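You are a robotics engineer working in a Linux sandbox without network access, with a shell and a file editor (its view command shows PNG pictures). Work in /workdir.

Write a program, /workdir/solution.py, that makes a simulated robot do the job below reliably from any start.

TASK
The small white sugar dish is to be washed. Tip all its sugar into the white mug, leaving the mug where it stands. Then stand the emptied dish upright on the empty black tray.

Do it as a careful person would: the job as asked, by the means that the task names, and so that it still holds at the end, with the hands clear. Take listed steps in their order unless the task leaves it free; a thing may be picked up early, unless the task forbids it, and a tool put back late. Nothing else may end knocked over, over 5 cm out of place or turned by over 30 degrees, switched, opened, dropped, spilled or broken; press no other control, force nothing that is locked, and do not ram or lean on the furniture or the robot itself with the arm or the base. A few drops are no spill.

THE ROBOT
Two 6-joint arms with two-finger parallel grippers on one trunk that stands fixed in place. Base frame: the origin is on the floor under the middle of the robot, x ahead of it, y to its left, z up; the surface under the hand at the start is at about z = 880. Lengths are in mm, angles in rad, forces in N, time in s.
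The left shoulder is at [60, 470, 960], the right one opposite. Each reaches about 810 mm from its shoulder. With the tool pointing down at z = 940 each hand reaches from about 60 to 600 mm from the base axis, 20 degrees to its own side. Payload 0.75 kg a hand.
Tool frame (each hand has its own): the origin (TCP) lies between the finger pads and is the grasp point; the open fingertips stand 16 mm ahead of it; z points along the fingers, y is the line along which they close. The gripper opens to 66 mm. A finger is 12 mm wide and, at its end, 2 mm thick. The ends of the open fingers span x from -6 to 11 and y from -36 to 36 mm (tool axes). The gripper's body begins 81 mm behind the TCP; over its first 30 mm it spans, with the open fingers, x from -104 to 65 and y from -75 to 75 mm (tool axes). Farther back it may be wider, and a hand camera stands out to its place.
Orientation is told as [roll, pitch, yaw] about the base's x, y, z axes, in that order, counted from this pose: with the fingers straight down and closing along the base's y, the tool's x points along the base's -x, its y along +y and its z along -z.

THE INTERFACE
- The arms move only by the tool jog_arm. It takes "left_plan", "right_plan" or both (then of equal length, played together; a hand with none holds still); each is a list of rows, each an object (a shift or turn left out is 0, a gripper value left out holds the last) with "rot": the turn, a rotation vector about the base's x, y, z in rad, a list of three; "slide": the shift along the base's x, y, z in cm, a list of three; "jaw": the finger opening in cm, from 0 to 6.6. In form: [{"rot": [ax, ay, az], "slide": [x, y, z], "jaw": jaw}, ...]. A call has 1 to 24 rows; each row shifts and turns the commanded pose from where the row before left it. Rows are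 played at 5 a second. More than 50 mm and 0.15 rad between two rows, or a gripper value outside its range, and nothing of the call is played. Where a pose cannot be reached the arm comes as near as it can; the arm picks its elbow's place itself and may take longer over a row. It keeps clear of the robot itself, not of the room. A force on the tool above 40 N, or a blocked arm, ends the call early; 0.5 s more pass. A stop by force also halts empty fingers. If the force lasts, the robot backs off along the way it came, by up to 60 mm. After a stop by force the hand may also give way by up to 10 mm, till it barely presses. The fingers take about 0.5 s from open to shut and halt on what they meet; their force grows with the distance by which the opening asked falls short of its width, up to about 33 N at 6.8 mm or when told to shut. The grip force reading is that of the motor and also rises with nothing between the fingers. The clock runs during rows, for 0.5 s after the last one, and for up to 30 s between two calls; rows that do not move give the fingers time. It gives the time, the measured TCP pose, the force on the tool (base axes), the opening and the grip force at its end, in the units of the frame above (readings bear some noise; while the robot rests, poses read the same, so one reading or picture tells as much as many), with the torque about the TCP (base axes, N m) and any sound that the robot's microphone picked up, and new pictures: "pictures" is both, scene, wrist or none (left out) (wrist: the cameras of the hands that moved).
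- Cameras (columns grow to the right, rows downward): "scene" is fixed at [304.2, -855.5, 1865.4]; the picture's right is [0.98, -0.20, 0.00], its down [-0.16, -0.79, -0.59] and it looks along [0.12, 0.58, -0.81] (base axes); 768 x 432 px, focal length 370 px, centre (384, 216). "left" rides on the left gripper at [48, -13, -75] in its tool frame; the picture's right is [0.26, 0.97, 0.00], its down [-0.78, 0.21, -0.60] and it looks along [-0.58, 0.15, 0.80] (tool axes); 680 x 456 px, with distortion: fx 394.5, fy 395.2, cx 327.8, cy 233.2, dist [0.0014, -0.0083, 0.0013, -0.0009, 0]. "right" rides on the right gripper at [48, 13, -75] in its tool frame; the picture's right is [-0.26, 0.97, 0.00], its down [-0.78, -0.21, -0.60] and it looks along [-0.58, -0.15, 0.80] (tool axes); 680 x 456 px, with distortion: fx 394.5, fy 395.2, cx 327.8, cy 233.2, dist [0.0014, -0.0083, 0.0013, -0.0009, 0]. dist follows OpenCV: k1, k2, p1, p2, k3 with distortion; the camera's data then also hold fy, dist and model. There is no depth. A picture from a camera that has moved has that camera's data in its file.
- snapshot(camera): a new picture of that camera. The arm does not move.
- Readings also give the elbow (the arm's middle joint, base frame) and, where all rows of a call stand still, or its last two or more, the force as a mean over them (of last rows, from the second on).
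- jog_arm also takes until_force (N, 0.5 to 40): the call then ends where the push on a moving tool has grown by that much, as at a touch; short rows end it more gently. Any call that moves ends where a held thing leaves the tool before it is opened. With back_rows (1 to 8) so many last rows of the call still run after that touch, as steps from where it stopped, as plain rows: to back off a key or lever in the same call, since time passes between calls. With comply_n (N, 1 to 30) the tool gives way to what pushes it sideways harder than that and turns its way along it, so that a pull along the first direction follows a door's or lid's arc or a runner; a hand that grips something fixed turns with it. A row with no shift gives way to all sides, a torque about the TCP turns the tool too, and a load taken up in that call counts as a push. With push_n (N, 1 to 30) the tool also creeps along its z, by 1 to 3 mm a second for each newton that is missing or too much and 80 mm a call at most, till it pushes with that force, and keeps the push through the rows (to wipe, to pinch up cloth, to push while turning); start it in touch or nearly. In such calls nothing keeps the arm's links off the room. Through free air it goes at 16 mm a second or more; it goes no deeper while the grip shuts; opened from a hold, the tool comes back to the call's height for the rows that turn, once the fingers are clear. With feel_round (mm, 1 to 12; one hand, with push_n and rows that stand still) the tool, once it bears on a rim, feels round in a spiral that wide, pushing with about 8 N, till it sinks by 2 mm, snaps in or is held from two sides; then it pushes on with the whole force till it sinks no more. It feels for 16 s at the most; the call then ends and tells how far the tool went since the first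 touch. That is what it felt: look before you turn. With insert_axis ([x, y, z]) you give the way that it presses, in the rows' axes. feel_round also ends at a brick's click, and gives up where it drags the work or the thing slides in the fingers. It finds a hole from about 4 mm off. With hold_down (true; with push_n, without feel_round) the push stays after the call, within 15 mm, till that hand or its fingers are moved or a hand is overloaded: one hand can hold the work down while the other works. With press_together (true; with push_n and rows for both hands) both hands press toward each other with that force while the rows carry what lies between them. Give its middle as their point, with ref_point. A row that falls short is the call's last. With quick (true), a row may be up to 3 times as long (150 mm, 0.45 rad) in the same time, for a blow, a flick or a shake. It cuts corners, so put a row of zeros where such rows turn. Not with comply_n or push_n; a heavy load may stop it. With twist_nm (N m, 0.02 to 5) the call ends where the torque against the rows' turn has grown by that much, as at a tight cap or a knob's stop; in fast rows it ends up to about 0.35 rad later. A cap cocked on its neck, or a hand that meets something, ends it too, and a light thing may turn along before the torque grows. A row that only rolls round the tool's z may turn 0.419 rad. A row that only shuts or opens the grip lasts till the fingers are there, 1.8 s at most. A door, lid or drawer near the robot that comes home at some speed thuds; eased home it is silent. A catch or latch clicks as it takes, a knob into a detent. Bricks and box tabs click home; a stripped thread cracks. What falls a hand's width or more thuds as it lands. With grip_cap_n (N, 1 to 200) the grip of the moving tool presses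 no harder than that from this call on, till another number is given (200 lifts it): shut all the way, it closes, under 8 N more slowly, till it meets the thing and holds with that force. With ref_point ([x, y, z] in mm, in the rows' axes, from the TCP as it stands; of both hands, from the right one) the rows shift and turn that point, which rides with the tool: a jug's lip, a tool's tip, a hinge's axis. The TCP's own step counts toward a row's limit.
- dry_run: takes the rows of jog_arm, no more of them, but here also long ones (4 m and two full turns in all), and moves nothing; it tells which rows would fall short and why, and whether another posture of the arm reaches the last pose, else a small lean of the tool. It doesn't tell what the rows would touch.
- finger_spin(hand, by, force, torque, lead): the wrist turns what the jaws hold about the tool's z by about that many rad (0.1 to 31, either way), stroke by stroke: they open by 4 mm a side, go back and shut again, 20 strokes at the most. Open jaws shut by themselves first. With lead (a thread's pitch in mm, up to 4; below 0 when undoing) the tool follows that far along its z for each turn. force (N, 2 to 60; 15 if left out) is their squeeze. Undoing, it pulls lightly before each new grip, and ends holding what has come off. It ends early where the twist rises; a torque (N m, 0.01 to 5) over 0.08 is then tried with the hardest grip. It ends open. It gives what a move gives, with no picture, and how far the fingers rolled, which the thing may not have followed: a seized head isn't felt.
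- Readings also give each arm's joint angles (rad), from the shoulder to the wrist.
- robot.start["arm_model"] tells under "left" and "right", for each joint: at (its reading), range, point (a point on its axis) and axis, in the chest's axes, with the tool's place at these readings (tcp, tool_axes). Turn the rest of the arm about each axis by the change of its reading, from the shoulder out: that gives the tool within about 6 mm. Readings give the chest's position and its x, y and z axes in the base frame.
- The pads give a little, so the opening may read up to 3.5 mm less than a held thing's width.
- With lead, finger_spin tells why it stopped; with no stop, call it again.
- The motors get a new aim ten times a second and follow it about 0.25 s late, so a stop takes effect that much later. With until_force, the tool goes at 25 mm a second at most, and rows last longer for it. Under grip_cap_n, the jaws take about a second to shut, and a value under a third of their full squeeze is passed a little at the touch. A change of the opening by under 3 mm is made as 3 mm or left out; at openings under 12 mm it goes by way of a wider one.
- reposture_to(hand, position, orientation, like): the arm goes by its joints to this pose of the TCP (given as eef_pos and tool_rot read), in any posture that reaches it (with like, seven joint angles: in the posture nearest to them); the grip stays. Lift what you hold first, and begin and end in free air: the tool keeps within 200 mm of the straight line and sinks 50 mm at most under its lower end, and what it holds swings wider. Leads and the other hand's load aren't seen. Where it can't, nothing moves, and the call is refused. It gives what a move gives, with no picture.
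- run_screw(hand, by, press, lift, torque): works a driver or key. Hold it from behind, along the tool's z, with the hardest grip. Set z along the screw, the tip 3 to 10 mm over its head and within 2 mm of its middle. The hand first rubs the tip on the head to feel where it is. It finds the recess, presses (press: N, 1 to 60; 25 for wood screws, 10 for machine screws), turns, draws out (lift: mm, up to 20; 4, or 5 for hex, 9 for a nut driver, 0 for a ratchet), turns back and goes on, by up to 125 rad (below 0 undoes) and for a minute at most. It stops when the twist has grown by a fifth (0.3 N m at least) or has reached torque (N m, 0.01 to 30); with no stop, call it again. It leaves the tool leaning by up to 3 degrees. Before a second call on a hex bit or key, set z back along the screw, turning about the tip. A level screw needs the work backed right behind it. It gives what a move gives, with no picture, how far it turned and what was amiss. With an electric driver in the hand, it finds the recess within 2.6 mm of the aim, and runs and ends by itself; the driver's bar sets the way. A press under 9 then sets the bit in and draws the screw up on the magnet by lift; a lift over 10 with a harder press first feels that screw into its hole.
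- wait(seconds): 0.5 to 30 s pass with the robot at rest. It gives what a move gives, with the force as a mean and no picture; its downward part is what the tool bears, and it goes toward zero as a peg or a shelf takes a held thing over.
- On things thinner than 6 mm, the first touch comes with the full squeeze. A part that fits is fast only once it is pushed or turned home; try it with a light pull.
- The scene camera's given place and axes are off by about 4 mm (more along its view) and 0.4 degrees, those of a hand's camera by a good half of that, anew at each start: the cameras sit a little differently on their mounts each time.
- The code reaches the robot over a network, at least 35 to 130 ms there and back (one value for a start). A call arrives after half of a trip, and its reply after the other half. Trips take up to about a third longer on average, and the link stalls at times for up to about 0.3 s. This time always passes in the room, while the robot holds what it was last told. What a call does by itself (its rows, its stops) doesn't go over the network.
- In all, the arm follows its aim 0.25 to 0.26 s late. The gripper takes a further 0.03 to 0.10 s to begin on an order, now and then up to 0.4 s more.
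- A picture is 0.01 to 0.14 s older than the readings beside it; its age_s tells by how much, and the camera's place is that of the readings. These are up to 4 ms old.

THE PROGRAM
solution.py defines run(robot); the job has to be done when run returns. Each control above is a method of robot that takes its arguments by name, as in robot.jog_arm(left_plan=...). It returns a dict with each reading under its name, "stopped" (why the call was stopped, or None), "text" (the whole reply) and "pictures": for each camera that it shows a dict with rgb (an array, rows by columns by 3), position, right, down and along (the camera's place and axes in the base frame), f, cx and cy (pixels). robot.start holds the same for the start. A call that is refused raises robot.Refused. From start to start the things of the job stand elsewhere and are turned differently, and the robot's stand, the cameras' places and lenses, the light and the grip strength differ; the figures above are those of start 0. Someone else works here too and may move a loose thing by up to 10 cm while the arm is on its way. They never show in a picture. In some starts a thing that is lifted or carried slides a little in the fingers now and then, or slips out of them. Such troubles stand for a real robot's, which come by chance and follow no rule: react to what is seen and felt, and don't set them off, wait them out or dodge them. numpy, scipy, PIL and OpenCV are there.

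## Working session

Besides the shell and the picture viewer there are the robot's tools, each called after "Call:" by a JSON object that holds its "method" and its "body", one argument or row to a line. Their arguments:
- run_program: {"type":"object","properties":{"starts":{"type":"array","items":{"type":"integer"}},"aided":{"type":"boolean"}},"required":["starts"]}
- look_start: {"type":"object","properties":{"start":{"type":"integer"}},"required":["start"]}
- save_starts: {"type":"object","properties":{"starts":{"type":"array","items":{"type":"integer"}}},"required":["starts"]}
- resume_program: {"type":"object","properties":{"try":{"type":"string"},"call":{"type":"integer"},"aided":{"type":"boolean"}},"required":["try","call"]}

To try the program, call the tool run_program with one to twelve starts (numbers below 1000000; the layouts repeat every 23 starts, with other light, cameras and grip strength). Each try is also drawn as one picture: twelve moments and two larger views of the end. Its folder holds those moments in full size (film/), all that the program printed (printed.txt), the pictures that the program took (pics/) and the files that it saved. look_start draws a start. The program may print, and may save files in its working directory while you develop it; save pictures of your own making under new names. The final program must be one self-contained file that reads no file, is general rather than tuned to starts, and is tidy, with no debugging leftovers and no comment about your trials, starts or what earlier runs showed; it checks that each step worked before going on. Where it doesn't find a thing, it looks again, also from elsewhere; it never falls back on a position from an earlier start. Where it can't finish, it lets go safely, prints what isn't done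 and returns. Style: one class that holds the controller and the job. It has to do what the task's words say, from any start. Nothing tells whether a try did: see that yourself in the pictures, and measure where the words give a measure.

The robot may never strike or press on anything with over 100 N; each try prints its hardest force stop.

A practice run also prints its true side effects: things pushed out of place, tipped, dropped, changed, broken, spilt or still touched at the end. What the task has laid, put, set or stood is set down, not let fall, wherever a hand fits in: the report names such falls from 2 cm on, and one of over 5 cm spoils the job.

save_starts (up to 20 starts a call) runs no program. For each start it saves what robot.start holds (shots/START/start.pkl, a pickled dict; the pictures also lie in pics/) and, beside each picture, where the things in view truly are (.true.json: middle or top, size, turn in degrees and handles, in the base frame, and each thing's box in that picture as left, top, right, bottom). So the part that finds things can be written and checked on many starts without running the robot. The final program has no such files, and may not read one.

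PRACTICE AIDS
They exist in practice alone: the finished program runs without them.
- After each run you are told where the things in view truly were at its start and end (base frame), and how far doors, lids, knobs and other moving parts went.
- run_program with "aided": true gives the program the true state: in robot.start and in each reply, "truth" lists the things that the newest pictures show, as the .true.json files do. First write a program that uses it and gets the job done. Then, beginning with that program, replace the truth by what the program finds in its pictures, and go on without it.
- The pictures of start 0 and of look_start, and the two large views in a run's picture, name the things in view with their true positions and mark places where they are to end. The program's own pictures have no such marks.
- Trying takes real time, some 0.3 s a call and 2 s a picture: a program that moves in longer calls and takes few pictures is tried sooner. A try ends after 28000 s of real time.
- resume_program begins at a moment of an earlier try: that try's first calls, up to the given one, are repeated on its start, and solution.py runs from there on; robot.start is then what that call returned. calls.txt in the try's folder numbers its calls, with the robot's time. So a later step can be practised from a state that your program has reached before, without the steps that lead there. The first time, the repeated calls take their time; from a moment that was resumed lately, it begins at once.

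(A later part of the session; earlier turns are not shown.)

```bash
cd /workdir && sed -n 1,420p solution.py
```

```text
"""Tip the sugar dish into the mug, then stand the dish on the black tray.

The dish is wider than the jaws, so it is pinched by its wall. Dish and mug are
found by their bright rims. Every rim that is seen updates one Kalman filter over
the places of the things, the dish's seat in the fingers, the joints' zero errors
and the cameras' mounting errors. Lengths are in mm, poses are 4 x 4 matrices.
"""
from itertools import product
from types import SimpleNamespace

import cv2
import numpy as np
from scipy.ndimage import gaussian_filter1d, map_coordinates, uniform_filter1d
from scipy.spatial.transform import Rotation

X, Y, Z = np.eye(3)
HANDS = ("right", "left")
OTHER = {"right": "left", "left": "right"}
MIRROR = {"right": 1, "left": -1}
TOOL_DOWN = np.diag([-1.0, 1.0, -1.0])
TOOL_IN_LINK = np.array([[0.0, 0, 1], [0, 1, 0], [-1, 0, 0]])
# How far the joints trail their command: a fixed part, and a part for each metre that the tool is out.
JOINT_SAG = np.array([[0, 0.0156, -0.011, 0, 0, 0], [0, -0.0626, 0, 0, 0, 0]])
JOINT_FRICTION = np.array([[0.0037, 0.006, 0.007, 0.0024, 0.003, 0.0015], [0, 0.024, 0, 0, 0, 0]])
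LEAD_LIMIT = np.array([20, 20, 25, 0.06, 0.06, 0.06])
# Near a straight elbow the joints' friction reads as a large force, so the wrist is kept within an easy reach.
LEAST_ELBOW, LEAST_WRIST = 0.64, 0.3
EASY_REACH, FULL_REACH = 566, 583

# The hand as boxes (x, y and z ranges in the tool frame), and a finger as two convex pieces.
HAND_BOXES = [(-8, 12, -20, 20, -15, 16), (-16, 20, -36, 36, -50, -15),
              (-24, 28, -55, 55, -81, -50), (-33, 35, -75, 75, -112, -81),
              (-106, -30, -23, 23, -132, -81), (35, 65, -26, 26, -100, -66),
              (-35, 35, -40, 40, -240, -112)]
FINGER_PIECES = [[(3, -1, 17), (11, -1, 17), (11, 3, 17), (3, -1, -45), (-37, 13, -45), (25, 27, -45)],
                 [(3, -1, -53), (19, 18, -35), (23, 35, -36), (7, 44, -35), (22, -1, -70),
                  (22, 27, -70), (-20, -1, -60), (-20, 30, -60)]]
ARM_RADIUS = 42

TABLE_Z = 880.0
WORK_MIDDLE = np.array([450.0, 0.0, TABLE_Z])
# Outer radius and width of the rim, height, and the outline as (radius, depth under the rim).
SHAPES = {"dish": SimpleNamespace(radius=44.1, band=3.25, height=45, outline=[(44.1, 0), (39.7, 33.7), (25, 45)]),
          "mug": SimpleNamespace(radius=37.9, band=3.85, height=88, outline=[(37.9, 0), (37, 84), (34, 88)])}
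MUG_ENVELOPE = [(37, 0), (58, 7), (72, 20)]  # with its handle on any side
TRAY_SIZE, TRAY_RIM, TRAY_FLOOR = np.array([328.0, 267.0]), 18, 4

GRIP_LEAN, GRIP_DEPTH, WALL_FLARE = np.radians(33), 10, 0.11
CRADLE = np.radians(18)  # lean of the full dish while it is carried
# How far the dish's shift and turn along the tool's axes may be off when it is taken, and change between two looks.
SEAT_AT_GRASP = np.array([2.5, 1.2, 2.5, 0.05, 0.05, 0.04])
SEAT_SLIDE = np.array([1.5, 0.4, 1.5, 0.015, 0.06, 0.015])
MOST_SLIDE = 12
LEAST_MATCH, MOST_SURPRISE = 0.72, 3.8
JAW_OPEN, JAW_ASTRIDE = 66, 28
HOVER, LIFT_OFF, CRUISE = 65, 20, 113
# Tilt in degrees against the height of the pouring lip over the mug's rim.
LIP_HEIGHT = ([0, 30, 45, 60, 75, 90, 102, 111, 121, 131], [68, 56, 45, 33, 21, 13, 12, 17, 28, 40])
LIP_SETBACK = 10
TILT_STOPS = (30, 52, 64, 73, 80, 87, 94, 102, 111, 121, 131)
TILT_BRISK, TILT_DRY = 52, 73  # up to the second, no sugar runs yet
STEPS_ALLOWED, SETBACKS_ALLOWED = 30, 8


def turn(vector):
    return cv2.Rodrigues(np.asarray(vector, float))[0]


def turn_vector(rot):
    return Rotation.from_matrix(rot).as_rotvec()


def pose(rot=np.eye(3), at=(0, 0, 0)):
    result = np.eye(4)
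    result[:3, :3], result[:3, 3] = rot, at
    return result


def inverse(frame):
    return pose(frame[:3, :3].T, -frame[:3, :3].T @ frame[:3, 3])


def carry(frame, points):
    return np.asarray(points, float) @ frame[:3, :3].T + frame[:3, 3]


def shifted(frame, shift, spin=(0, 0, 0)):
    """The frame moved, and turned about its own origin, along the base's axes."""
    return pose(turn(spin) @ frame[:3, :3], frame[:3, 3] + shift)


def gap(start, end):
    """Shift and turn that lead from one frame to another."""
    return end[:3, 3] - start[:3, 3], turn_vector(end[:3, :3] @ start[:3, :3].T)


def line(start, end, step=25.0, angle_step=0.1):
    shift, spin = gap(start, end)
    count = int(max(1, np.ceil(np.linalg.norm(shift) / step), np.ceil(np.linalg.norm(spin) / angle_step)))
    return [shifted(start, shift * k / count, spin * k / count) for k in range(1, count + 1)]


def spokes(count, first=0.0, span=2 * np.pi):
    angle = first + np.arange(count) * span / count
    return np.column_stack([np.cos(angle), np.sin(angle), np.zeros(count)])


def body_points(shape):
    return np.vstack([spokes(24) * radius - Z * depth for radius, depth in shape.outline])


def box_points(box, spacing):
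    axes = [np.linspace(low, high, int((high - low) / spacing) + 2) for low, high in zip(box[::2], box[1::2])]
    return np.array(list(product(*axes)))


def jacobian(function, state):
    base = function(state)
    return base, np.stack([(function(state + step) - base) / 1e-4 for step in np.eye(len(state)) * 1e-4], -1)


def sample(image, pixels):
    return map_coordinates(image, [pixels[..., 1], pixels[..., 0]], order=1, mode="nearest")


def pixels_of(view, points):
    """Picture places of points that are given in the camera's frame."""
    depth = np.maximum(points[..., 2], 3.0)
    x, y = points[..., 0] / depth, points[..., 1] / depth
    k1, k2, p1, p2, k3 = view.dist
    r = np.minimum(x * x + y * y, 2.0)
    gain = 1 + r * (k1 + r * (k2 + r * k3))
    bent = [x * gain + 2 * p1 * x * y + p2 * (r + 2 * x * x), y * gain + p1 * (r + 2 * y * y) + 2 * p2 * x * y]
    return np.stack(bent, -1) * view.focal + view.centre


def rays_of(view, pixels):
    matrix = np.array([[view.focal[0], 0, view.centre[0]], [0, view.focal[1], view.centre[1]], [0, 0, 1]])
    flat = cv2.undistortPoints(pixels.reshape(-1, 1, 2), matrix, view.dist).reshape(-1, 2)
    return np.column_stack([flat, np.ones(len(flat))])


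def wall_grip(hand):
    """The dish's rim in the frame of a tool that pinches its wall, leaning along the rim."""
    side = -MIRROR[hand]
    flare = turn(X * side * WALL_FLARE)
    wall = SHAPES["dish"].radius - SHAPES["dish"].band / 2
    return inverse(pose(flare @ turn(-Y * GRIP_LEAN) @ TOOL_DOWN, -Y * side * wall - flare @ Z * GRIP_DEPTH))


def cradled(tool, seat):
    """The pose leaned to raise the dish's free side, where a jolt in the fingers would throw the sugar out."""
    inward = (tool[:3, :3] @ seat[:3, 3]) * (X + Y)
    return shifted(tool, 0, np.cross(inward, Z) / np.linalg.norm(inward) * CRADLE)


HAND_POINTS = np.vstack([box_points(box, 25) for box in HAND_BOXES])


class SugarDishJob:
    """The controller of both arms and the job that it does with them."""

    def __init__(self, robot):
        self.robot = robot
        self.reading = robot.start
        self.random = np.random.default_rng(0)
        self.arms = {hand: self.describe_arm(hand) for hand in HANDS}
        self.worker, self.helper = HANDS
        self.holder = None
        self.tray = None
        self.origin = None
        self.passing_spot = None
        self.seen = set()
        self.emptied = False

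        mount = [1.8, 1.8, 3.5] + [0.004] * 3
        joints = [0.02, 0.015, 0.015, 0.05, 0.03, 0.08]
        spreads = {"right": joints, "left": joints, "right mount": mount, "left mount": mount,
                   "scene mount": [5, 5, 8] + [0.007] * 3, "table": [3],
                   "dish": [1, 1, 0.3], "mug": [1, 1, 0.3], "seat": SEAT_AT_GRASP, "dish lean": [0.001] * 2}
        ends = np.cumsum([len(spread) for spread in spreads.values()])
        self.slot = {name: slice(end - len(spreads[name]), end) for name, end in zip(spreads, ends)}
        self.state = np.zeros(ends[-1])
        self.covariance = np.diag(np.concatenate(list(spreads.values())) ** 2)
        self.grip = np.eye(4)

    # ------------------------------------------------------------------ kinematics

    def describe_arm(self, hand):
        model = self.reading["arm_model"][hand]
        point = np.array(model["point"], float) + self.reading["chest position"]
        upper = point[3] - point[1]
        outward = turn(Z * MIRROR[hand] * model["at"][0]) @ X
        low, high = np.delete(np.array(model["range"]), 2, 0).T
        low[2], low[4] = LEAST_ELBOW, LEAST_WRIST
        tool = self.read_pose(hand)
        return SimpleNamespace(
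            shoulder=point[1], upper=np.linalg.norm(upper), fore=np.linalg.norm(point[5] - point[3]),
            crank=np.arctan2(upper @ outward, upper[2]) - model["at"][1],
            hand=np.linalg.norm(np.array(model["tcp"]) - model["point"][5]), low=low, high=high,
            lens=inverse(tool) @ self.picture_pose(self.reading["pictures"][hand]),
            command=tool, lead=np.zeros(6), heading=np.zeros(6))

    def read_pose(self, hand):
        rot = Rotation.from_euler("xyz", self.reading[f"{hand}_tool_rot"]).as_matrix()
        return pose(rot @ TOOL_DOWN, self.reading[f"{hand}_eef_pos"])

    def links(self, hand, q):
        """Elbow, wrist and tool pose at these joint angles."""
        arm, sign = self.arms[hand], MIRROR[hand]
        swing = turn(Z * sign * q[0])
        elbow = arm.shoulder + swing @ turn(Y * (q[1] + arm.crank)) @ Z * arm.upper
        fore = swing @ turn(Y * (q[1] + q[2] - np.pi / 2))
        wrist = elbow + fore[:, 0] * arm.fore
        rot = fore @ turn(X * sign * q[3]) @ turn(Y * q[4]) @ turn(X * sign * q[5]) @ TOOL_IN_LINK
        return elbow, wrist, pose(rot, wrist + rot[:, 2] * arm.hand)

    def joints_for(self, hand, tool):
        """Joint angles for a tool pose; the elbow comes out straight where it is out of reach."""
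        arm, sign = self.arms[hand], MIRROR[hand]
        wrist = self.wrist(hand, tool)
        swing = np.arctan2(wrist[1], wrist[0])
        cosine = (wrist @ wrist - arm.upper ** 2 - arm.fore ** 2) / (2 * arm.upper * arm.fore)
        bend = np.arccos(np.clip(cosine, -1, 1))
        rise = (np.arctan2(np.hypot(*wrist[:2]), wrist[2])
                - np.arctan2(arm.fore * np.sin(bend), arm.upper + arm.fore * np.cos(bend)))
        rest = (turn(Z * swing) @ turn(Y * (rise + bend - np.pi / 2))).T @ tool[:3, :3] @ TOOL_IN_LINK.T
        return np.array([sign * swing, rise - arm.crank, bend + arm.crank,
                         sign * np.arctan2(rest[1, 0], -rest[2, 0]), np.arccos(np.clip(rest[0, 0], -1, 1)),
                         sign * np.arctan2(rest[0, 1], rest[0, 2])])

    def motors(self, hand):
        return self.joints_for(hand, self.read_pose(hand))

    def motors_for(self, hand, tool):
        return self.joints_for(hand, tool) - self.state[self.slot[hand]]

    def tool(self, hand):
        """Where the tool truly is."""
        return self.links(hand, self.motors(hand) + self.state[self.slot[hand]])[2]

    def bearing(self, hand, place):
        return np.arctan2(*(place[:2] - self.arms[hand].shoulder[:2])[::-1])

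    # ------------------------------------------------------------------ the estimate

    def restart(self, name, value, spread):
        """Forget what was known of one part of the state."""
        slot = self.slot[name]
        self.state[slot] = value
        self.covariance[slot, :] = self.covariance[:, slot] = 0
        self.loosen(name, spread)

    def loosen(self, name, spread):
        slot = self.slot[name]
        self.covariance[slot, slot] += np.eye(slot.stop - slot.start) * np.square(spread)

    def table(self):
        return TABLE_Z + self.state[self.slot["table"]][0]

    def seat(self, state=None):
        """The dish's rim in the frame of the tool that holds it."""
        seat = (self.state if state is None else state)[self.slot["seat"]]
        return pose(turn(seat[3:]), seat[:3]) @ self.grip

    def rim(self, thing, state=None, motors=None):
        """Frame in the middle of a thing's rim, with z out of its mouth."""
        state = self.state if state is None else state
        if thing == "dish" and self.holder:
            q = motors[self.holder] if motors else self.motors(self.holder)
            return self.links(self.holder, q + state[self.slot[self.holder]])[2] @ self.seat(state)
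        level = TABLE_Z + state[self.slot["table"]][0] + SHAPES[thing].height
        lean = turn([*state[self.slot["dish lean"]], 0]) if thing == "dish" else np.eye(3)
        return pose(lean, state[self.slot[thing]] + Z * level)

    def place(self, thing):
        return self.rim(thing)[:3, 3]

    def camera(self, view, state=None):
        state = self.state if state is None else state
        error = state[self.slot[f"{view.name} mount"]]
        frame = view.frame
        if view.name in HANDS:
            q = view.motors[view.name] + state[self.slot[view.name]]
            frame = self.links(view.name, q)[2] @ self.arms[view.name].lens
        return frame @ pose(turn(error[3:]), error[:3])

    # ------------------------------------------------------------------ pictures

    @staticmethod
    def picture_pose(picture):
        axes = np.column_stack([picture["right"], picture["down"], picture["along"]])
        return pose(Rotation.from_matrix(axes).as_matrix(), picture["position"])

    def look(self, name):
        return self.view_of(name, self.robot.snapshot(camera=name)["pictures"][name])

    def view_of(self, name, picture):
        view = SimpleNamespace(
            name=name, rgb=picture["rgb"].astype(np.float32), frame=self.picture_pose(picture),
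            focal=np.array([picture["f"], picture.get("fy", picture["f"])]),
            centre=np.array([picture["cx"], picture["cy"]]), dist=np.array(picture.get("dist", np.zeros(5)), float),
            motors={hand: self.motors(hand) for hand in HANDS})
        if name in HANDS:
            view.motors[name] = self.joints_for(name, view.frame @ inverse(self.arms[name].lens))
        view.grey = view.rgb.mean(2)
        view.log = np.log(view.grey + 12)
        view.robot = self.robot_pieces(view)
        return view

    def robot_pieces(self, view):
        """The parts of the robot that may be in the way of a camera, as convex point sets."""
        pieces = []
        cube = box_points((-ARM_RADIUS, ARM_RADIUS) * 3, 999) * 0.8
        for hand in HANDS:
            elbow, wrist, tool = self.links(hand, view.motors[hand] + self.state[self.slot[hand]])
            half = Y * self.reading[f"{hand}_width"] / 2
            pieces += [carry(tool, (piece + half) * [1, sign, 1]) for piece in FINGER_PIECES for sign in (1, -1)]
            if hand != view.name:
                pieces += [carry(tool, box_points(box, 999)) for box in HAND_BOXES[3:]]
                pieces += [np.vstack([cube + elbow, cube + end]) for end in (wrist, self.arms[hand].shoulder)]
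        return pieces

    def in_front_of(self, view, wanted):
        """The vessels that are nearer to a camera than the wanted one."""
        eye = self.camera(view)[:3, 3]
        far = {thing: np.linalg.norm(self.rim(thing, motors=view.motors)[:3, 3] - eye) for thing in SHAPES}
        return {thing for thing in self.seen if far[thing] < far[wanted]}

    def unhidden(self, view, vessels):
        """Mask of the pixels that neither the robot nor one of these vessels covers."""
        eye = inverse(self.camera(view))
        pieces = view.robot + [carry(self.rim(thing, motors=view.motors), body_points(SHAPES[thing]))
                               for thing in vessels]
        hidden = np.zeros(view.grey.shape, np.uint8)
        for piece in pieces:
            points = carry(eye, piece)
            if np.mean(points[:, 2] > 0) > 0.7:
                corners = np.clip(pixels_of(view, points), -5000, 5000).astype(np.int32)
                cv2.fillConvexPoly(hidden, cv2.convexHull(corners), 1)
        hidden = cv2.dilate(hidden, np.ones((5, 5) if view.name == "scene" else (11, 11)))
        hidden[:3] = hidden[-3:] = hidden[:, :3] = hidden[:, -3:] = 1
        return 1 - hidden.astype(np.float32)

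    def plan_view(self, view, images, height, middle, reach, pitch, yaw=0.0):
        """The images as seen from straight above on a level plane, and the places of their cells."""
        steps = np.arange(-reach, reach + 1e-6, pitch)
        cells = np.stack(np.meshgrid(steps, steps, [0], indexing="ij"), -1)[:, :, 0]
        places = carry(pose(turn(Z * yaw), (middle[0], middle[1], height)), cells)
        pixels = pixels_of(view, carry(inverse(self.camera(view)), places)).astype(np.float32)
        return [cv2.remap(image, pixels[..., 0], pixels[..., 1], cv2.INTER_LINEAR, borderMode=cv2.BORDER_REPLICATE)
                for image in images], places

    # ------------------------------------------------------------------ rims

    def ring_candidates(self, view, thing, middle, reach):
        """Places, best first, where a bright ring of the thing's size lies at its height."""
        shape, pitch = SHAPES[thing], 1.5
        radius, flank = shape.radius - shape.band / 2, shape.band / 2 + 3.6
        (grey, clear), places = self.plan_view(view, [view.log, self.unhidden(view, self.seen - {thing})],
                                               self.place(thing)[2], middle, reach + 55, pitch)
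        grey = cv2.GaussianBlur(grey, (0, 0), 0.7)
        margin = int(55 / pitch)

        def at(image, offset):
            i, j = margin + np.rint(offset[:2] / pitch).astype(int)
            return image[i:i + len(image) - 2 * margin, j:j + len(image) - 2 * margin]

        total = count = 0
        for spoke in spokes(40):
            crest, shown = at(grey, spoke * radius), at(clear, spoke * radius)
            outer = np.tanh((crest - at(grey, spoke * (radius + flank))) / 0.15)
            inner = np.tanh((crest - at(grey, spoke * (radius - flank))) / 0.1)
            total, count = total + shown * (0.55 * outer + 0.45 * inner), count + shown
        score = total / np.maximum(count, 28)
        peaks = np.argwhere((score == cv2.dilate(score, np.ones((15, 15)))) & (score > 0.38))
        peaks = sorted(peaks, key=lambda peak: -score[tuple(peak)])[:5]
        return [(score[tuple(peak)], places[tuple(peak + margin)]) for peak in peaks]

    def rim_edges(self, view, thing, state):
        """Curves in the picture along the rim's outer and inner edge.

        The camera of the holding hand sees the near side alone, but with the dish's shoulder as a third curve.
        """
        shape = SHAPES[thing]
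        rings, around = [(shape.radius, 0), (shape.radius - shape.band, 0)], spokes(120)
        if thing == "dish" and view.name == self.holder:
            eye = (inverse(self.grip) @ self.arms[view.name].lens)[:3, 3]
            rings, around = rings + [shape.outline[1]], spokes(60, np.arctan2(eye[1], eye[0]) - 0.7, 1.4)
        frame = inverse(self.camera(view, state)) @ self.rim(thing, state, view.motors)
        return pixels_of(view, carry(frame, [around * radius - Z * depth for radius, depth in rings]))

    @staticmethod
    def outward(curves):
        along = np.gradient(curves, axis=-2)
        normal = along[..., ::-1] * [1, -1] / (np.linalg.norm(along, axis=-1, keepdims=True) + 1e-9)
        return normal * np.sign(np.sum((curves - curves.mean(-2, keepdims=True)) * normal))

    def align_rim(self, view, thing, clear):
        """The likely state whose rim runs best along the picture's edges."""
        curves, slope = jacobian(lambda state: self.rim_edges(view, thing, state), self.state)
        normal = self.outward(curves)
        near = np.all((curves > -40) & (curves < np.array(view.grey.shape[::-1]) + 40), axis=-1)
        if near[0].sum() < 20:
            return None
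        band = np.median(np.linalg.norm(curves[0] - curves[1], axis=1)[near[0]])
        curves, slope, normal = curves[near], slope[near], normal[near]
        root = np.linalg.cholesky(self.covariance + 1e-12 * np.eye(len(self.state)))
        _, sizes, modes = np.linalg.svd(np.einsum("na,nas->ns", normal, slope) @ root, full_matrices=False)
        basis, stride = root @ modes[:5].T, sizes[:5] / np.sqrt(len(curves))
        motion = (slope @ basis).reshape(-1, 5)

        smooth = cv2.GaussianBlur(view.log, (0, 0), max(0.6, band / 10))
        gy, gx = np.gradient(smooth)
        double = np.column_stack([normal[:, 0] ** 2 - normal[:, 1] ** 2, 2 * normal[:, 0] * normal[:, 1]])
        elite, spread = np.zeros((1, 5)), 1.3
        for blur in np.array([2, 1.3, 0.8, 0.5]) * max(0.9, band / 6):
            a, b, energy = (cv2.GaussianBlur(part, (0, 0), blur)
                            for part in (gx * gx - gy * gy, 2 * gx * gy, gx * gx + gy * gy))
            scale = clear / (energy + (0.03 / blur) ** 2)
```

```bash
cd /workdir && sed -n 420,1071p solution.py | sed -n 1,330p
```

```text
            scale = clear / (energy + (0.03 / blur) ** 2)
            a, b = a * scale, b * scale
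            trials = elite[self.random.integers(len(elite), size=4000)] + spread * self.random.normal(size=(4000, 5))
            trials = np.vstack([elite, trials])
            moved = np.rint(curves + (trials @ motion.T).reshape(len(trials), -1, 2)).astype(int)
            u, v = np.clip(moved[..., 0], 0, a.shape[1] - 1), np.clip(moved[..., 1], 0, a.shape[0] - 1)
            score = (a[v, u] * double[:, 0] + b[v, u] * double[:, 1]).mean(1) - 0.002 * np.sum(trials ** 2, axis=1)
            elite, spread = trials[np.argsort(-score)[:25]], np.minimum(0.8, blur / stride)
            best = self.state + basis @ elite[0]
            curves = self.rim_edges(view, thing, best)[near] - (motion @ elite[0]).reshape(-1, 2)
        return best

    def fit_rim(self, view, thing):
        """Fit the state to the thing's rim in one picture; the estimate itself stays as it is."""
        held = thing == "dish" and view.name == self.holder
        clear = (np.pad(np.ones_like(view.grey)[6:, 6:], 3) if held
                 else self.unhidden(view, self.in_front_of(view, thing)))
        state = self.align_rim(view, thing, clear)
        if state is None:
            return None
        information = np.linalg.inv(self.covariance)
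        offsets = np.arange(-13, 13.1, 0.25)
        for reach in (1.6, 1.0, 0.7, 0.5):
            curves = self.rim_edges(view, thing, state)
            normal = self.outward(curves)
            band = np.abs(np.sum((curves[0] - curves[1]) * normal[0], axis=1))
            shown = sample(clear, curves) > 0.99
            if shown.sum() < 24:
                return None
            profile = sample(view.grey, curves[:, :, None] + offsets[:, None] * normal[:, :, None])
            rise = 4 * gaussian_filter1d(uniform_filter1d(profile, 3, axis=1), 3, axis=2, order=1)
            rise = np.abs(rise) if held else rise * np.array([-1, 1])[:, None, None]
            peak = (rise >= np.roll(rise, 1, 2)) & (rise >= np.roll(rise, -1, 2))
            rise = rise * peak * (np.abs(offsets) <= reach * np.clip(0.45 * band, 2.2, 6)[:, None])
            found = curves + offsets[rise.argmax(2)][..., None] * normal
            contrast = rise.max(2) / (sample(view.grey, found) + 20)
            weight = shown * np.clip((contrast - 0.006) / 0.02, 0, 1)
            noise = 0.5 + 0.03 * np.median(band[shown.any(0)])

            def misses(trial):
                return np.sum((self.rim_edges(view, thing, trial) - found) * normal, axis=-1).ravel()

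            for _ in range(2):
                miss, slope = jacobian(misses, state)
                trust = weight.ravel() / (1 + (miss / (2.5 * reach * noise)) ** 2) / (8 * noise ** 2)
                # Blur widens or narrows a rim as a whole, so its size is trusted less than its place.
                pull = np.diag(trust) - np.outer(trust, trust) / (trust.sum() + 1 / 0.35 ** 2)
                total = information + slope.T @ pull @ slope
                state = state - np.linalg.solve(total, information @ (state - self.state) + slope.T @ pull @ miss)
        agree = (weight > 0.3) & (np.abs(misses(state)).reshape(shown.shape) < 1.6 * noise)
        parts = agree.sum(1) / np.maximum(shown.sum(1), 1)
        # In flat light only one of a rim's two edges shows at each place.
        either = (0.85 * agree.any(0).sum() + 0.15 * agree.all(0).sum()) / shown.any(0).sum()
        change = state - self.state
        return SimpleNamespace(state=state, covariance=np.linalg.inv(total), shown=shown.mean(), parts=parts,
                               match=(parts.sum() - 0.67 * parts.min()) / 2.33 if held else either,
                               surprise=np.sqrt(change @ information @ change))

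    def adopt(self, fit, least_shown):
        good = fit is not None and fit.shown >= least_shown and fit.match > LEAST_MATCH and fit.surprise < MOST_SURPRISE
        if good:
            self.state, self.covariance = fit.state, fit.covariance
        return good

    def sight_in_place(self, view, thing):
        """Measure a thing where it is thought to stand; a doubtful fit has to lie on a bright ring as well."""
        before = self.state, self.covariance
        fit = self.fit_rim(view, thing)
        if self.adopt(fit, 0.35):
            if fit.parts.min() > 0.85 or self.ring_candidates(view, thing, self.place(thing), 4):
                return True
        self.state, self.covariance = before
        return False

    def sight_anew(self, view, thing):
        """Search a picture for a thing that is not yet found, or may have been moved."""
        middle, reach = (self.place(thing), 150) if thing in self.seen else (WORK_MIDDLE, 400)
        least = 0.45 if thing == "dish" and self.origin is not None else 0.62  # once handled, it may be empty or lean
        for score, place in self.ring_candidates(view, thing, middle, reach)[:2]:
            before = self.state.copy(), self.covariance.copy()
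            self.restart(thing, [*place[:2], self.state[self.slot[thing]][2]], [25, 25, 0.5])
            if score > least and self.adopt(self.fit_rim(view, thing), 0.55):
                self.seen.add(thing)
                return True
            self.state, self.covariance = before
        return False

    def sight(self, views, thing):
        """Measure a standing thing in these pictures, the most trusted first; the cameras that show it."""
        shown = set()
        for view in views:
            in_place = thing in self.seen and self.sight_in_place(view, thing)
            if in_place or (not shown and self.sight_anew(view, thing)):
                shown.add(view.name)
        return shown

    def look_round(self, hand):
        """Look with the fixed camera and an empty hand's; for each thing, the cameras that show it."""
        views = [self.look("scene"), self.look(hand)]
        return {thing: self.sight(views, thing) for thing in ("mug", "dish")}

    def track_seat(self, view):
        """Follow the dish's seat in the fingers, where it may have stayed, or slid a little, or far."""
        before, best, to_beat = self.covariance.copy(), None, 0
        for slide in (0.15, 1, 3):
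            self.loosen("seat", SEAT_SLIDE * slide)
            fit = self.fit_rim(view, "dish")
            if fit is not None and fit.surprise < MOST_SURPRISE and fit.match > to_beat:
                best, to_beat = fit, fit.match + 0.05
            if to_beat > 0.92:
                break
        self.covariance = before
        return self.adopt(best, 0.3)

    def graininess(self, view):
        """Share of the dish's visible inside that is rough with grains."""
        shape = SHAPES["dish"]
        eye = inverse(self.rim("dish", motors=view.motors)) @ self.camera(view)
        rows, columns = np.mgrid[:view.grey.shape[0]:3, :view.grey.shape[1]:3].reshape(2, -1)
        slant = rays_of(view, np.column_stack([columns, rows]).astype(float)) @ eye[:3, :3].T
        hit = eye[:2, 3] - slant[:, :2] * eye[2, 3] / np.minimum(slant[:, 2:], -1e-3)
        clear = cv2.erode(self.unhidden(view, self.in_front_of(view, "dish")), np.ones((15, 15)))
        inside = (np.linalg.norm(hit, axis=1) < shape.radius - 8) & (clear[rows, columns] > 0)
        tone = np.log(view.grey + 40)  # the offset keeps the camera's noise in dark shade from passing for grains
        gy, gx = np.gradient(cv2.GaussianBlur(tone, (0, 0), 1.3))
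        xx, xy, yy = (cv2.GaussianBlur(part, (0, 0), 4) for part in (gx * gx, gx * gy, gy * gy))
        weakest = np.sqrt(np.maximum((xx + yy) / 2 - np.hypot((xx - yy) / 2, xy), 0))
        return np.sum(weakest[rows, columns][inside] > 0.012) / max(inside.sum(), 1)

    # ------------------------------------------------------------------ the tray and the table

    def tray_match(self, views, middle, reach):
        """Score and frame of the best dark rectangle of the tray's size."""
        pitch, best = 5, (0, None)
        half = np.rint(TRAY_SIZE / 2 / pitch).astype(int)
        images = [[cv2.GaussianBlur(view.log, (0, 0), 0.6 if view.name == "scene" else 1.5),
                   self.unhidden(view, self.seen)] for view in views]
        for yaw in np.radians(np.arange(0, 180, 4)):
            total, count = np.zeros(2)
            plans = [self.plan_view(view, pair, self.table() + 0.7 * TRAY_RIM, middle, reach + 200, pitch, yaw)
                     for view, pair in zip(views, images)]
            for axis, sign in product((0, 1), (1, -1)):
                step, shown = 0, 0
                for (grey, clear), _ in plans:
                    inner, outer = (np.min([np.roll(grey, -sign * k, axis) for k in band], 0)
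                                    for band in ((-3, -2, -1), (3, 4)))
                    visible = np.roll(clear, 3 * sign, axis) * np.roll(clear, -4 * sign, axis)
                    step, shown = step + visible * np.tanh((outer - inner) / 0.3), shown + visible
                length, offset = 2 * half[1 - axis] - 7, -sign * half[axis]
                side = [np.roll(uniform_filter1d(part / np.maximum(shown, 1), length, 1 - axis), offset, axis)
                        for part in (step, shown)]
                total, count = total + side[0] / 4, count + side[1] / 4
            score = (total / np.maximum(count, 0.8))[40:-40, 40:-40]
            peak = np.unravel_index(score.argmax(), score.shape)
            if score[peak] > best[0]:
                best = score[peak], pose(turn(Z * yaw), plans[0][1][40:-40, 40:-40][peak])
        return best

    def sight_tray(self, views):
        """Find the tray near its last place or before either arm; true where it shows."""
        areas = [(self.tray[:3, 3], 150)] if self.tray is not None else [
            (arm.shoulder + X * 370, 260) for arm in self.arms.values()]
        score, frame = max((self.tray_match(views, *area) for area in areas), key=lambda match: match[0])
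        if score > 0.72:
            self.tray = frame
        return score > 0.72

    def on_tray(self, place):
        """Whether a dish at this place stands on the tray's floor, clear of its rim."""
        offset = carry(inverse(self.tray), place)[:2]
        return np.all(np.abs(offset) < TRAY_SIZE / 2 - SHAPES["dish"].radius - 15)

    def bare_share(self, view, spots):
        """For each spot, how much of the table round it looks as plain as the table round the dish."""
        images = [cv2.GaussianBlur(view.rgb, (0, 0), 1), self.unhidden(view, self.seen)]
        (rgb, clear), places = self.plan_view(view, images, self.table(), self.place("dish"), 330, 6)
        colour, shown = np.log(rgb + 12), clear > 0.99

        def around(spot, radius):
            return np.linalg.norm(places[..., :2] - spot[:2], axis=-1) < radius

        sampled = shown & around(self.place("dish"), 130)
        if not sampled.any():
            return np.full(len(spots), 0.5)
        change = colour - np.median(colour[sampled], axis=0)
        plain = (np.ptp(change, axis=-1) < 0.13) & (np.abs(change.mean(-1) + 0.1) < 0.45)
        rating = np.where(shown, plain, 0.85)
        return np.array([rating[around(spot, 60)].mean() for spot in spots])

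    # ------------------------------------------------------------------ planning

    def outline(self, hand):
        """Points on the hand and on what it holds, in the tool's frame."""
        if hand != self.holder:
            return HAND_POINTS
        return np.vstack([HAND_POINTS, carry(self.seat(), body_points(SHAPES["dish"]))])

    def joint_room(self, hand, tools):
        q = np.array([self.motors_for(hand, tool) for tool in tools])
        if len(q) > 1 and np.abs(np.diff(q, axis=0)).max() > 1.5:
            return -1.0
        return min((q - self.arms[hand].low).min(), (self.arms[hand].high - q).min())

    def ease(self, hand, tools, points=HAND_POINTS):
        """1 where these poses keep well off the joints' limits, the mug and the table; 0 where they touch one."""
        ease = min(self.joint_room(hand, tools) / 0.12, 1)
        if ease > 0 and "mug" in self.seen:
            cloud = np.vstack([carry(tool, points) for tool in tools]) - self.place("mug")
            radius, height, mug = np.hypot(cloud[:, 0], cloud[:, 1]), cloud[:, 2], SHAPES["mug"]
            gaps = [np.hypot(np.maximum(radius - reach, 0), np.maximum(height + depth, 0)).min()
                    for reach, depth in MUG_ENVELOPE]
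            ease = min(ease, min(gaps) / 25, (height.min() + mug.height + 25) / 25)
        return ease

    def wrist(self, hand, tool):
        """From the shoulder to the wrist, for a tool pose."""
        return tool[:3, 3] - tool[:3, 2] * self.arms[hand].hand - self.arms[hand].shoulder

    def drawn_in(self, hand, tool, reach=EASY_REACH):
        """The pose, drawn toward the shoulder by as much as its wrist lies beyond this reach."""
        wrist = self.wrist(hand, tool)
        most = np.sqrt(max(reach ** 2 - wrist[2] ** 2, 1))
        return shifted(tool, wrist * (X + Y) * min(0, most / np.hypot(*wrist[:2]) - 1))

    def raised(self, hand, tool, points=None):
        """The pose above this one from which the hand and its load pass over the mug."""
        lift = self.table() + CRUISE - carry(tool, self.outline(hand) if points is None else points)[:, 2].min()
        return self.drawn_in(hand, shifted(tool, Z * lift)) if lift > 0 else tool

    def sweep(self, hand, start, end):
        """Poses from one to another, round the shoulder."""
        first, last = (self.bearing(hand, tool[:3, 3]) for tool in (start, end))

        def facing(angle):
            return pose(turn(Z * angle), self.arms[hand].shoulder)

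        near, far = inverse(facing(first)) @ start, inverse(facing(last)) @ end
        shift, spin = gap(near, far)
        count = max(len(line(start, end)), len(line(near, far)))
        return [facing(first + (last - first) * part) @ shifted(near, shift * part, spin * part)
                for part in np.arange(1, count + 1) / count]

    def aimed(self, hand, eye, target):
        """The tool pose from which its camera, at this place, has the target between the fingertips."""
        lens = self.arms[hand].lens
        sight = lens[:3, :3] @ [0, -0.25, 0.97]
        toward = (target - eye) / np.linalg.norm(target - eye)
        rot = (turn(Z * (np.arctan2(toward[1], toward[0]) + np.arctan2(-sight[1], -sight[0])))
               @ turn(-Y * (np.arccos(-toward[2]) - np.arccos(sight[2]))) @ TOOL_DOWN)
        rot = turn(np.cross(rot @ sight, toward)) @ rot
        return pose(rot, eye - rot @ lens[:3, 3])

    def close_view(self, hand, target, swing, slant):
        """A pose for a close look at a place, from as near to the wanted direction as the arm allows."""
        options = []
        for share, extra in product((1, 0.5, 0), (0, 0.2, 0.4)):
            toward = turn(Z * (self.bearing(hand, target) + share * swing)) @ turn(-Y * (slant + extra)) @ -Z
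            tool = self.aimed(hand, target - 240 * toward, target)
            tool = self.raised(hand, tool)
            options.append((self.ease(hand, [tool]) + 0.1 * share - 0.2 * extra, tool))
        return max(options, key=lambda option: option[0])[1]

    def plan_stand(self, hand, place, seat):
        """Ease and tool pose for taking or leaving the dish, upright with its rim at this place."""
        options = []
        loaded = np.vstack([HAND_POINTS, carry(seat, body_points(SHAPES["dish"]))])
        for swing in np.linspace(-1.2, 1.2, 17):
            tool = pose(turn(Z * (self.bearing(hand, place) + swing)), place) @ inverse(seat)
            hover, lifted = tool @ pose(at=-Z * HOVER), cradled(shifted(tool, Z * LIFT_OFF), seat)
            empty = [tool] + line(tool, hover, 35) + line(hover, self.raised(hand, hover, HAND_POINTS), 35)
            top = self.raised(hand, lifted, loaded)
            upright = np.linalg.norm(gap(lifted, top)[0][:2]) < 5
            full = self.ease(hand, line(lifted, top, 25), HAND_POINTS if upright else loaded)
            options.append((min(self.ease(hand, empty), full) - 0.1 * abs(swing), tool))
        return max(options, key=lambda option: option[0])

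    def plan_pass(self, hand, place, seat, view):
        """A bare spot for the dish, near its place, that both hands reach."""
        spots = [place + spoke * distance for distance in (50, 80, 110, 145, 185, 230) for spoke in spokes(16)]
        reach = [np.linalg.norm((spot - self.arms[self.worker].shoulder)[:2]) for spot in spots]
        spots = [spot for spot, far in zip(spots, reach) if far < 660]
        best = (0, None)
        for bare, spot in sorted(zip(self.bare_share(view, spots), spots), key=lambda pair: -pair[0]):
            worth = 4 * bare - 2.8 - np.linalg.norm(spot - place) / 600
            if worth > best[0]:
                ease = min(self.plan_stand(self.worker, spot, wall_grip(self.worker))[0],
                           self.plan_stand(hand, spot, seat)[0])
                best = max(best, (worth - 1.5 * max(0, 0.9 - ease), spot), key=lambda option: option[0])
        if best[1] is None:
            raise RuntimeError("no bare spot is in the reach of both hands")
        return best[1]

    def pour_tool(self, plan, tilt, drawn=True):
        """Where the tool belongs at this tilt of the dish, in degrees."""
        outflow = turn(Z * plan.yaw) @ plan.lip
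        rot = turn(np.cross(Z, outflow) * np.radians(tilt)) @ turn(Z * plan.yaw)
        lip = plan.mug - outflow * LIP_SETBACK + Z * np.interp(tilt, *LIP_HEIGHT)
        tool = pose(rot, lip - rot @ plan.lip * SHAPES["dish"].radius) @ inverse(self.seat())
        return self.drawn_in(self.holder, tool, np.interp(tilt, (45, 64), (EASY_REACH, FULL_REACH))) if drawn else tool

    def plan_pour(self, hand):
        """The way of tipping that best keeps off the joints' limits, the mug and whatever stands behind it."""
        mug, options = self.place("mug"), []
        for swing, lip in product(np.radians(np.arange(-75, 61, 7.5)), np.radians([50, 60, 70, 80, 90])):
            plan = SimpleNamespace(mug=mug, yaw=self.bearing(hand, mug) + MIRROR[hand] * swing,
                                   lip=turn(-Z * MIRROR[hand] * lip) @ X)
            tools = [self.pour_tool(plan, tilt) for tilt in (0, *TILT_STOPS)]
            ease = self.ease(hand, tools)
            early, *flowing = (np.linalg.norm(self.wrist(hand, self.pour_tool(plan, tilt, False)))
                               for tilt in (55, 73, 95, 115))
            if ease > 0.15 and max(flowing) < FULL_REACH + 6:
                stretch = max(0, early - 540) / 120 + max(0, max(flowing) - 520) / 80
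                beyond = max(carry(tool, HAND_POINTS)[:, 0].max() for tool in tools) - max(mug[0] + 50, 620)
                bend = min(self.motors_for(hand, tool)[4] for tool in tools)
                worth = ease + 0.4 * min(bend, 0.7) - max(0, beyond) / 150 - stretch - 0.3 * abs(lip - 1.25)
                options.append((worth, plan))
        if not options:
            raise RuntimeError("the mug stands where the hand cannot tip the dish over it")
        return max(options, key=lambda option: option[0])[1]

    # ------------------------------------------------------------------ moving

    def aim_for(self, hand, q):
        """The command that brings the joints to these angles, against their sag and their friction."""
        arm = self.arms[hand]
        load = [1, np.linalg.norm((self.links(hand, q)[2][:3, 3] - arm.shoulder)[:2]) / 1000]
        trail = load @ JOINT_SAG + load @ JOINT_FRICTION * arm.heading
        return shifted(self.links(hand, q + trail)[2], arm.lead[:3], arm.lead[3:])

    def follow(self, hand, tools, jaw=None, rest=0, in_air=True):
```

```bash
cd /workdir && sed -n 750,1071p solution.py
```

```text
        """Lead the tool through these poses, and learn from what it misses the last one by."""
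        arm, q = self.arms[hand], self.motors(hand)
        grip = {} if jaw is None else {"jaw": jaw / 10}
        rows = []
        for tool in tools:
            previous, q = q, self.motors_for(hand, tool)
            arm.heading = np.clip(arm.heading + (q - previous) / 0.002, -1, 1)
            for step in line(arm.command, self.aim_for(hand, q), 45, 0.14):
                shift, spin = gap(arm.command, step)
                rows.append({"slide": list(shift / 10), "rot": list(spin), **grip})
                arm.command = step
        self.play(hand, rows + [{"slide": [0, 0, 0], **grip}] * rest)
        if tools and in_air:
            miss = np.concatenate(gap(self.read_pose(hand), self.links(hand, q)[2]))
            arm.lead = np.clip(arm.lead + 0.7 * miss, -LEAD_LIMIT, LEAD_LIMIT)

    def play(self, hand, rows):
        """Send rows to an arm; a call that ends early, or a dish that is gone, is a setback."""
        arm = self.arms[hand]
        for first in range(0, len(rows), 24):
            self.reading = self.robot.jog_arm(**{f"{hand}_plan": rows[first:first + 24]})
            trouble = self.reading["stopped"] or ("out of reach" in self.reading["text"] and "a pose is out of reach")
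            if trouble:
                arm.heading = np.zeros(6)
                arm.command = self.aim_for(hand, self.motors(hand))
            if hand == self.holder and self.reading[f"{hand}_width"] < 1.2:
                self.let_go(40)
                trouble = "the dish has slipped from the fingers"
            if trouble:
                raise RuntimeError(trouble)

    def settle(self, hand, tool, tolerance=1.5):
        for _ in range(3):
            if np.linalg.norm(gap(self.tool(hand), tool)[0]) < tolerance:
                break
            self.follow(hand, [tool], rest=1)

    def move(self, hand, tool, step=25.0, **options):
        self.follow(hand, line(self.tool(hand), tool, step, step / 250), **options)

    def travel(self, hand, goal, jaw=None):
        """Up, across above the mug's height and down to a pose."""
        start = self.tool(hand)
        above, beyond = self.raised(hand, start), self.raised(hand, goal)
        if np.linalg.norm(gap(start, above)[0]) > 3:
            self.follow(hand, line(start, above, 18))
        path = self.sweep(hand, above, beyond)
        if np.linalg.norm(gap(beyond, goal)[0]) > 3:
            self.follow(hand, path, jaw)
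            path = line(beyond, goal, 18)
        self.follow(hand, path, jaw, rest=2)

    def stand_by(self, hand, target, swing=0.0):
        """Draw an empty hand back near its shoulder, with its camera on a place."""
        eye = self.arms[hand].shoulder + turn(Z * (self.bearing(hand, target) + swing)) @ X * 200 + Z * 280
        self.travel(hand, self.aimed(hand, eye, target), JAW_OPEN)

    def let_go(self, spread):
        """Take the dish as standing about where the fingers had it."""
        place = self.place("dish")
        self.holder = None
        self.restart("dish", [*place[:2], TRAY_FLOOR * self.on_tray(place)], [spread, spread, 1])
        self.restart("dish lean", 0, spread / 600)

    # ------------------------------------------------------------------ the job

    def survey(self):
        """Find the dish, the mug and the tray, looking from elsewhere for what is hidden."""
        views = {name: self.view_of(name, self.robot.start["pictures"][name]) for name in ("scene", *HANDS)}
        for swing in (0.0, 0.9, -0.5, None):
            for view, thing in product(views.values(), ("mug", "dish")):
                if view.name == "scene" or len(self.seen) < 2:
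                    self.sight([view], thing)
            if self.tray is None and not self.sight_tray([views["scene"]]):
                self.sight_tray(list(views.values()))
            if (len(self.seen) == 2 and self.tray is not None) or swing is None:
                break
            for hand in HANDS:
                target = WORK_MIDDLE if len(self.seen) < 2 else self.arms[hand].shoulder * Y + WORK_MIDDLE
                self.stand_by(hand, target, -MIRROR[hand] * swing)
            views = {name: self.look(name) for name in views}
        missing = [name for name in ("dish", "mug") if name not in self.seen] + ["black tray"] * (self.tray is None)
        if missing:
            raise RuntimeError(f"not found: {', '.join(missing)}")
        self.worker, self.helper = sorted(HANDS, key=lambda hand: np.linalg.norm(
            self.arms[hand].shoulder - self.tray[:3, 3]))

    def locate(self, thing):
        """Make sure of a standing thing's place, looking from elsewhere if need be."""
        free = [hand for hand in (self.helper, self.worker) if hand != self.holder]
        for swing in (None, 0.0, 0.9, -0.6):
            for hand in free if swing is not None else []:
                self.stand_by(hand, self.place(thing), -MIRROR[hand] * swing)
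            if any(self.sight([self.look(name)], thing) for name in ("scene", *free)):
                return
        raise RuntimeError(f"the {thing} is not to be seen standing upright")

    def inspect(self, hand, thing):
        """Two close looks at a thing, which also show how the hand's joints and camera are off."""
        sightings = 0
        for swing, slant in ((-0.7, 0.45), (0.7, 0.8), (0.2, 0.3), (-0.3, 0.7)):
            self.travel(hand, self.close_view(hand, self.place(thing), MIRROR[hand] * swing, slant), JAW_OPEN)
            cameras = self.look_round(hand)[thing]
            if not cameras:
                self.locate(thing)
            sightings += hand in cameras
            if sightings == 2:
                return
        if not sightings:
            raise RuntimeError(f"the {hand} hand's camera does not show the {thing}")

    def fetch(self):
        """Take the dish with the working hand, or with the other where that one cannot."""
        for hand in (self.worker, self.helper):
            if self.plan_stand(hand, self.place("dish"), wall_grip(hand))[0] > 0.45:
                if hand == self.helper:
                    self.passing_spot = self.plan_pass(hand, self.place("dish"), wall_grip(hand), self.look("scene"))
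                self.stand_by(OTHER[hand], self.place("mug"))
                self.look_round(OTHER[hand])
                if hand == self.worker and not self.emptied:
                    self.inspect(hand, "mug")
                self.inspect(hand, "dish")
                self.pick(hand)
                return
        raise RuntimeError("the dish stands where neither hand can take it")

    def confirm(self, hand, places):
        """Look from close by that the dish and the mug still stand where they stood."""
        shown = self.look_round(hand)["dish"] or self.look_round(OTHER[hand])["dish"]
        if not shown or any(np.linalg.norm(self.place(thing) - places[thing]) > 12 for thing in places):
            raise RuntimeError("the dish or the mug is no longer where it stood")

    def pick(self, hand):
        """Bring the fingers astride the dish's wall, pinch it and lift the dish."""
        grip = wall_grip(hand)
        places = {thing: self.place(thing) for thing in SHAPES}
        ease, planned = self.plan_stand(hand, places["dish"], grip)
        if ease < 0.25:
            raise RuntimeError("the dish is too hard to reach for this hand")
        hover = planned @ pose(at=-Z * HOVER)
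        self.travel(hand, hover, JAW_OPEN)
        self.settle(hand, hover, 3)
        self.confirm(hand, places)
        near = shifted(planned, self.place("dish") - places["dish"]) @ pose(at=-Z * 34)
        self.move(hand, near, 12, jaw=JAW_ASTRIDE, rest=1)
        self.settle(hand, near, 2)
        self.confirm(hand, places)
        tool = shifted(planned, self.place("dish") - places["dish"])
        self.move(hand, tool, 7, rest=1)
        if np.linalg.norm(gap(self.tool(hand), tool)[0]) > 7:
            raise RuntimeError("the fingers did not get astride the dish's wall")
        self.settle(hand, tool, 2)
        self.follow(hand, [], jaw=0, rest=6)
        if not 1.5 < self.reading[f"{hand}_width"] < 12:
            self.follow(hand, [], jaw=JAW_ASTRIDE, rest=3)
            raise RuntimeError("the fingers did not close on the dish's wall")
        self.origin = self.place("dish")
        shallow = self.tool(hand)[:3, :3].T @ Z * (tool[2, 3] - self.tool(hand)[2, 3])
        self.grip, self.holder = grip, hand
        self.restart("seat", [*shallow, 0, 0, 0], SEAT_AT_GRASP)
        self.track_seat(self.look(hand))
        self.lift(hand)

    def lift(self, hand):
        """Lift the dish a little and see that it came along; one that hangs at the fingertips is put back."""
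        width = self.reading[f"{hand}_width"]
        lifted = cradled(shifted(self.tool(hand), Z * LIFT_OFF), self.seat())
        self.follow(hand, line(self.tool(hand), lifted, 5, 0.055), rest=2)
        if self.track_seat(self.look(hand)):
            loose, sag = self.state[self.slot["seat"]][2] > MOST_SLIDE, 0
        else:
            loose, sag = abs(self.reading[f"{hand}_width"] - width) > 1.2, MOST_SLIDE
        if loose:
            self.set_down(hand, self.origin + Z * sag)
            raise RuntimeError("the dish has slid too far in the fingers")

    def hover_dish(self, hand, place):
        """Carry the dish to a little above the place where its rim is to stand; a full one low, if the way is free."""
        goal = shifted(self.plan_stand(hand, place, self.seat())[1], Z * 30)
        goal = goal if self.emptied else cradled(goal, self.seat())
        path = line(self.tool(hand), goal, 18)
        if not self.emptied and self.ease(hand, path, self.outline(hand)) > 0.6:
            self.follow(hand, path, rest=2)
        else:
            self.travel(hand, goal)
        self.track_seat(self.look(hand))

    def set_down(self, hand, place):
        """Lower the hovering dish till it stands, let go and draw back."""
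        rim = self.rim("dish")
        upright = pose(turn(Z * np.arctan2(rim[1, 0], rim[0, 0])), place)
        low = shifted(upright @ inverse(self.seat()), Z * 10)
        self.move(hand, low, 7, rest=1)
        self.settle(hand, low)
        self.track_seat(self.look(hand))
        tool = upright @ inverse(self.seat())
        self.move(hand, shifted(tool, -Z * 3), 3, rest=2, in_air=False)
        self.let_go(6)
        self.follow(hand, [], jaw=JAW_ASTRIDE, rest=4)
        self.move(hand, tool @ pose(at=-Z * HOVER), 10)

    def put_on_table(self, place):
        hand = self.holder
        self.hover_dish(hand, place)
        self.set_down(hand, place)
        self.stand_by(hand, self.place("mug"))

    def tip(self, hand, plan, start, end):
        pace = 5 if end < start or end <= TILT_BRISK else 2 if end <= TILT_DRY else 1
        tilts = np.linspace(start, end, int(np.ceil(abs(end - start) / pace)) + 1)[1:]
        self.follow(hand, [self.pour_tool(plan, tilt) for tilt in tilts], rest=1)

    def watch_mug(self, plan, close):
        """Keep the pour aimed at the mug, which the dish may hide; one that has been moved calls for a new plan."""
        scene = self.look("scene")
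        views = [scene, *close, self.look(self.helper)]
        if not sum(self.sight_in_place(view, "mug") for view in views):
            before = self.state.copy(), self.covariance.copy()
            clear = self.unhidden(scene, self.in_front_of(scene, "mug"))
            in_view = sample(clear, self.rim_edges(scene, "mug", self.state)).mean() > 0.9
            found = any(self.sight_anew(view, "mug") for view in views)
            if np.linalg.norm(self.place("mug") - plan.mug) > 18 or (in_view and not found):
                raise RuntimeError("the mug has been moved")
            self.state, self.covariance = before
        plan.mug = self.place("mug")

    def pour(self):
        """Tip the dish slowly over the mug until no grain is left in it, and right it again."""
        hand = self.holder
        self.locate("mug")
        plan = self.plan_pour(hand)
        self.travel(hand, self.pour_tool(plan, 0))
        tilt = 0
        try:
            for stop in TILT_STOPS:
                view = self.look(hand)
                self.track_seat(view)
                if tilt <= TILT_DRY:
                    self.watch_mug(plan, [view] if tilt == 0 else [])
                start, tilt = tilt, stop
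                self.tip(hand, plan, start, stop)
            self.follow(hand, [], rest=6)
            view = self.look(hand)
            self.track_seat(view)
            self.emptied = self.graininess(view) < 0.15
        finally:
            if self.holder and tilt:
                plan.mug = plan.mug + Z * 10
                self.tip(hand, plan, min(tilt, np.degrees(np.arccos(self.rim("dish")[2, 2]))), 0)
        if not self.emptied:
            raise RuntimeError("sugar is left in the dish")

    def tray_middle(self):
        """Look for the tray anew; the place of the rim of a dish that stands in its middle."""
        scene = self.look("scene")
        if not self.sight_tray([scene]):
            self.sight_tray([scene, *map(self.look, HANDS)])
        return self.tray[:3, 3] * (X + Y) + Z * (self.table() + TRAY_FLOOR + SHAPES["dish"].height)

    def put_on_tray(self):
        hand, place = self.holder, self.tray_middle()
        self.hover_dish(hand, place)
        middle = self.tray_middle()
        if np.linalg.norm(middle - place) > 20:
            place = middle
            self.hover_dish(hand, place)
        self.set_down(hand, place)
        self.travel(hand, self.close_view(hand, self.place("dish"), 0, 0.45), JAW_OPEN)
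        view = self.look(hand)
        if self.sight([view], "dish") and self.graininess(view) > 0.15:
            self.emptied = False
            raise RuntimeError("sugar is left in the dish")
        self.stand_by(hand, self.place("dish"))

    def step(self):
        """Do what comes next; true once the job is seen to be done."""
        if len(self.seen) < 2 or self.tray is None:
            self.survey()
        elif self.holder == self.helper:
            self.put_on_table(self.passing_spot)
        elif self.holder and not self.emptied:
            self.pour()
        elif self.holder:
            self.put_on_tray()
        else:
            self.locate("dish")
            if self.emptied:
                self.tray_middle()
                if self.on_tray(self.place("dish")):
                    return True
            self.fetch()
        return False

    def give_up(self):
        """Stand a held dish back where it was taken, draw back and tell what is left to do."""
        try:
            if self.holder:
                self.put_on_table(self.origin)
            for hand in HANDS:
                self.stand_by(hand, WORK_MIDDLE)
        except (RuntimeError, self.robot.Refused) as setback:
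            print(f"Could not draw back: {setback}.")
        left = ["the sugar is not all in the mug"] * (not self.emptied) + ["the dish does not stand on the black tray"]
        print(f"Not done: {' and '.join(left)}.")

    def run(self):
        setbacks = 0
        for _ in range(STEPS_ALLOWED):
            try:
                if self.step():
                    print("Done: the sugar is in the mug and the dish stands on the black tray.")
                    return
            except (RuntimeError, self.robot.Refused) as setback:
                print(f"Setback: {setback}.")
                setbacks += 1
                if setbacks > SETBACKS_ALLOWED:
                    break
        self.give_up()


def run(robot):
    SugarDishJob(robot).run()
```

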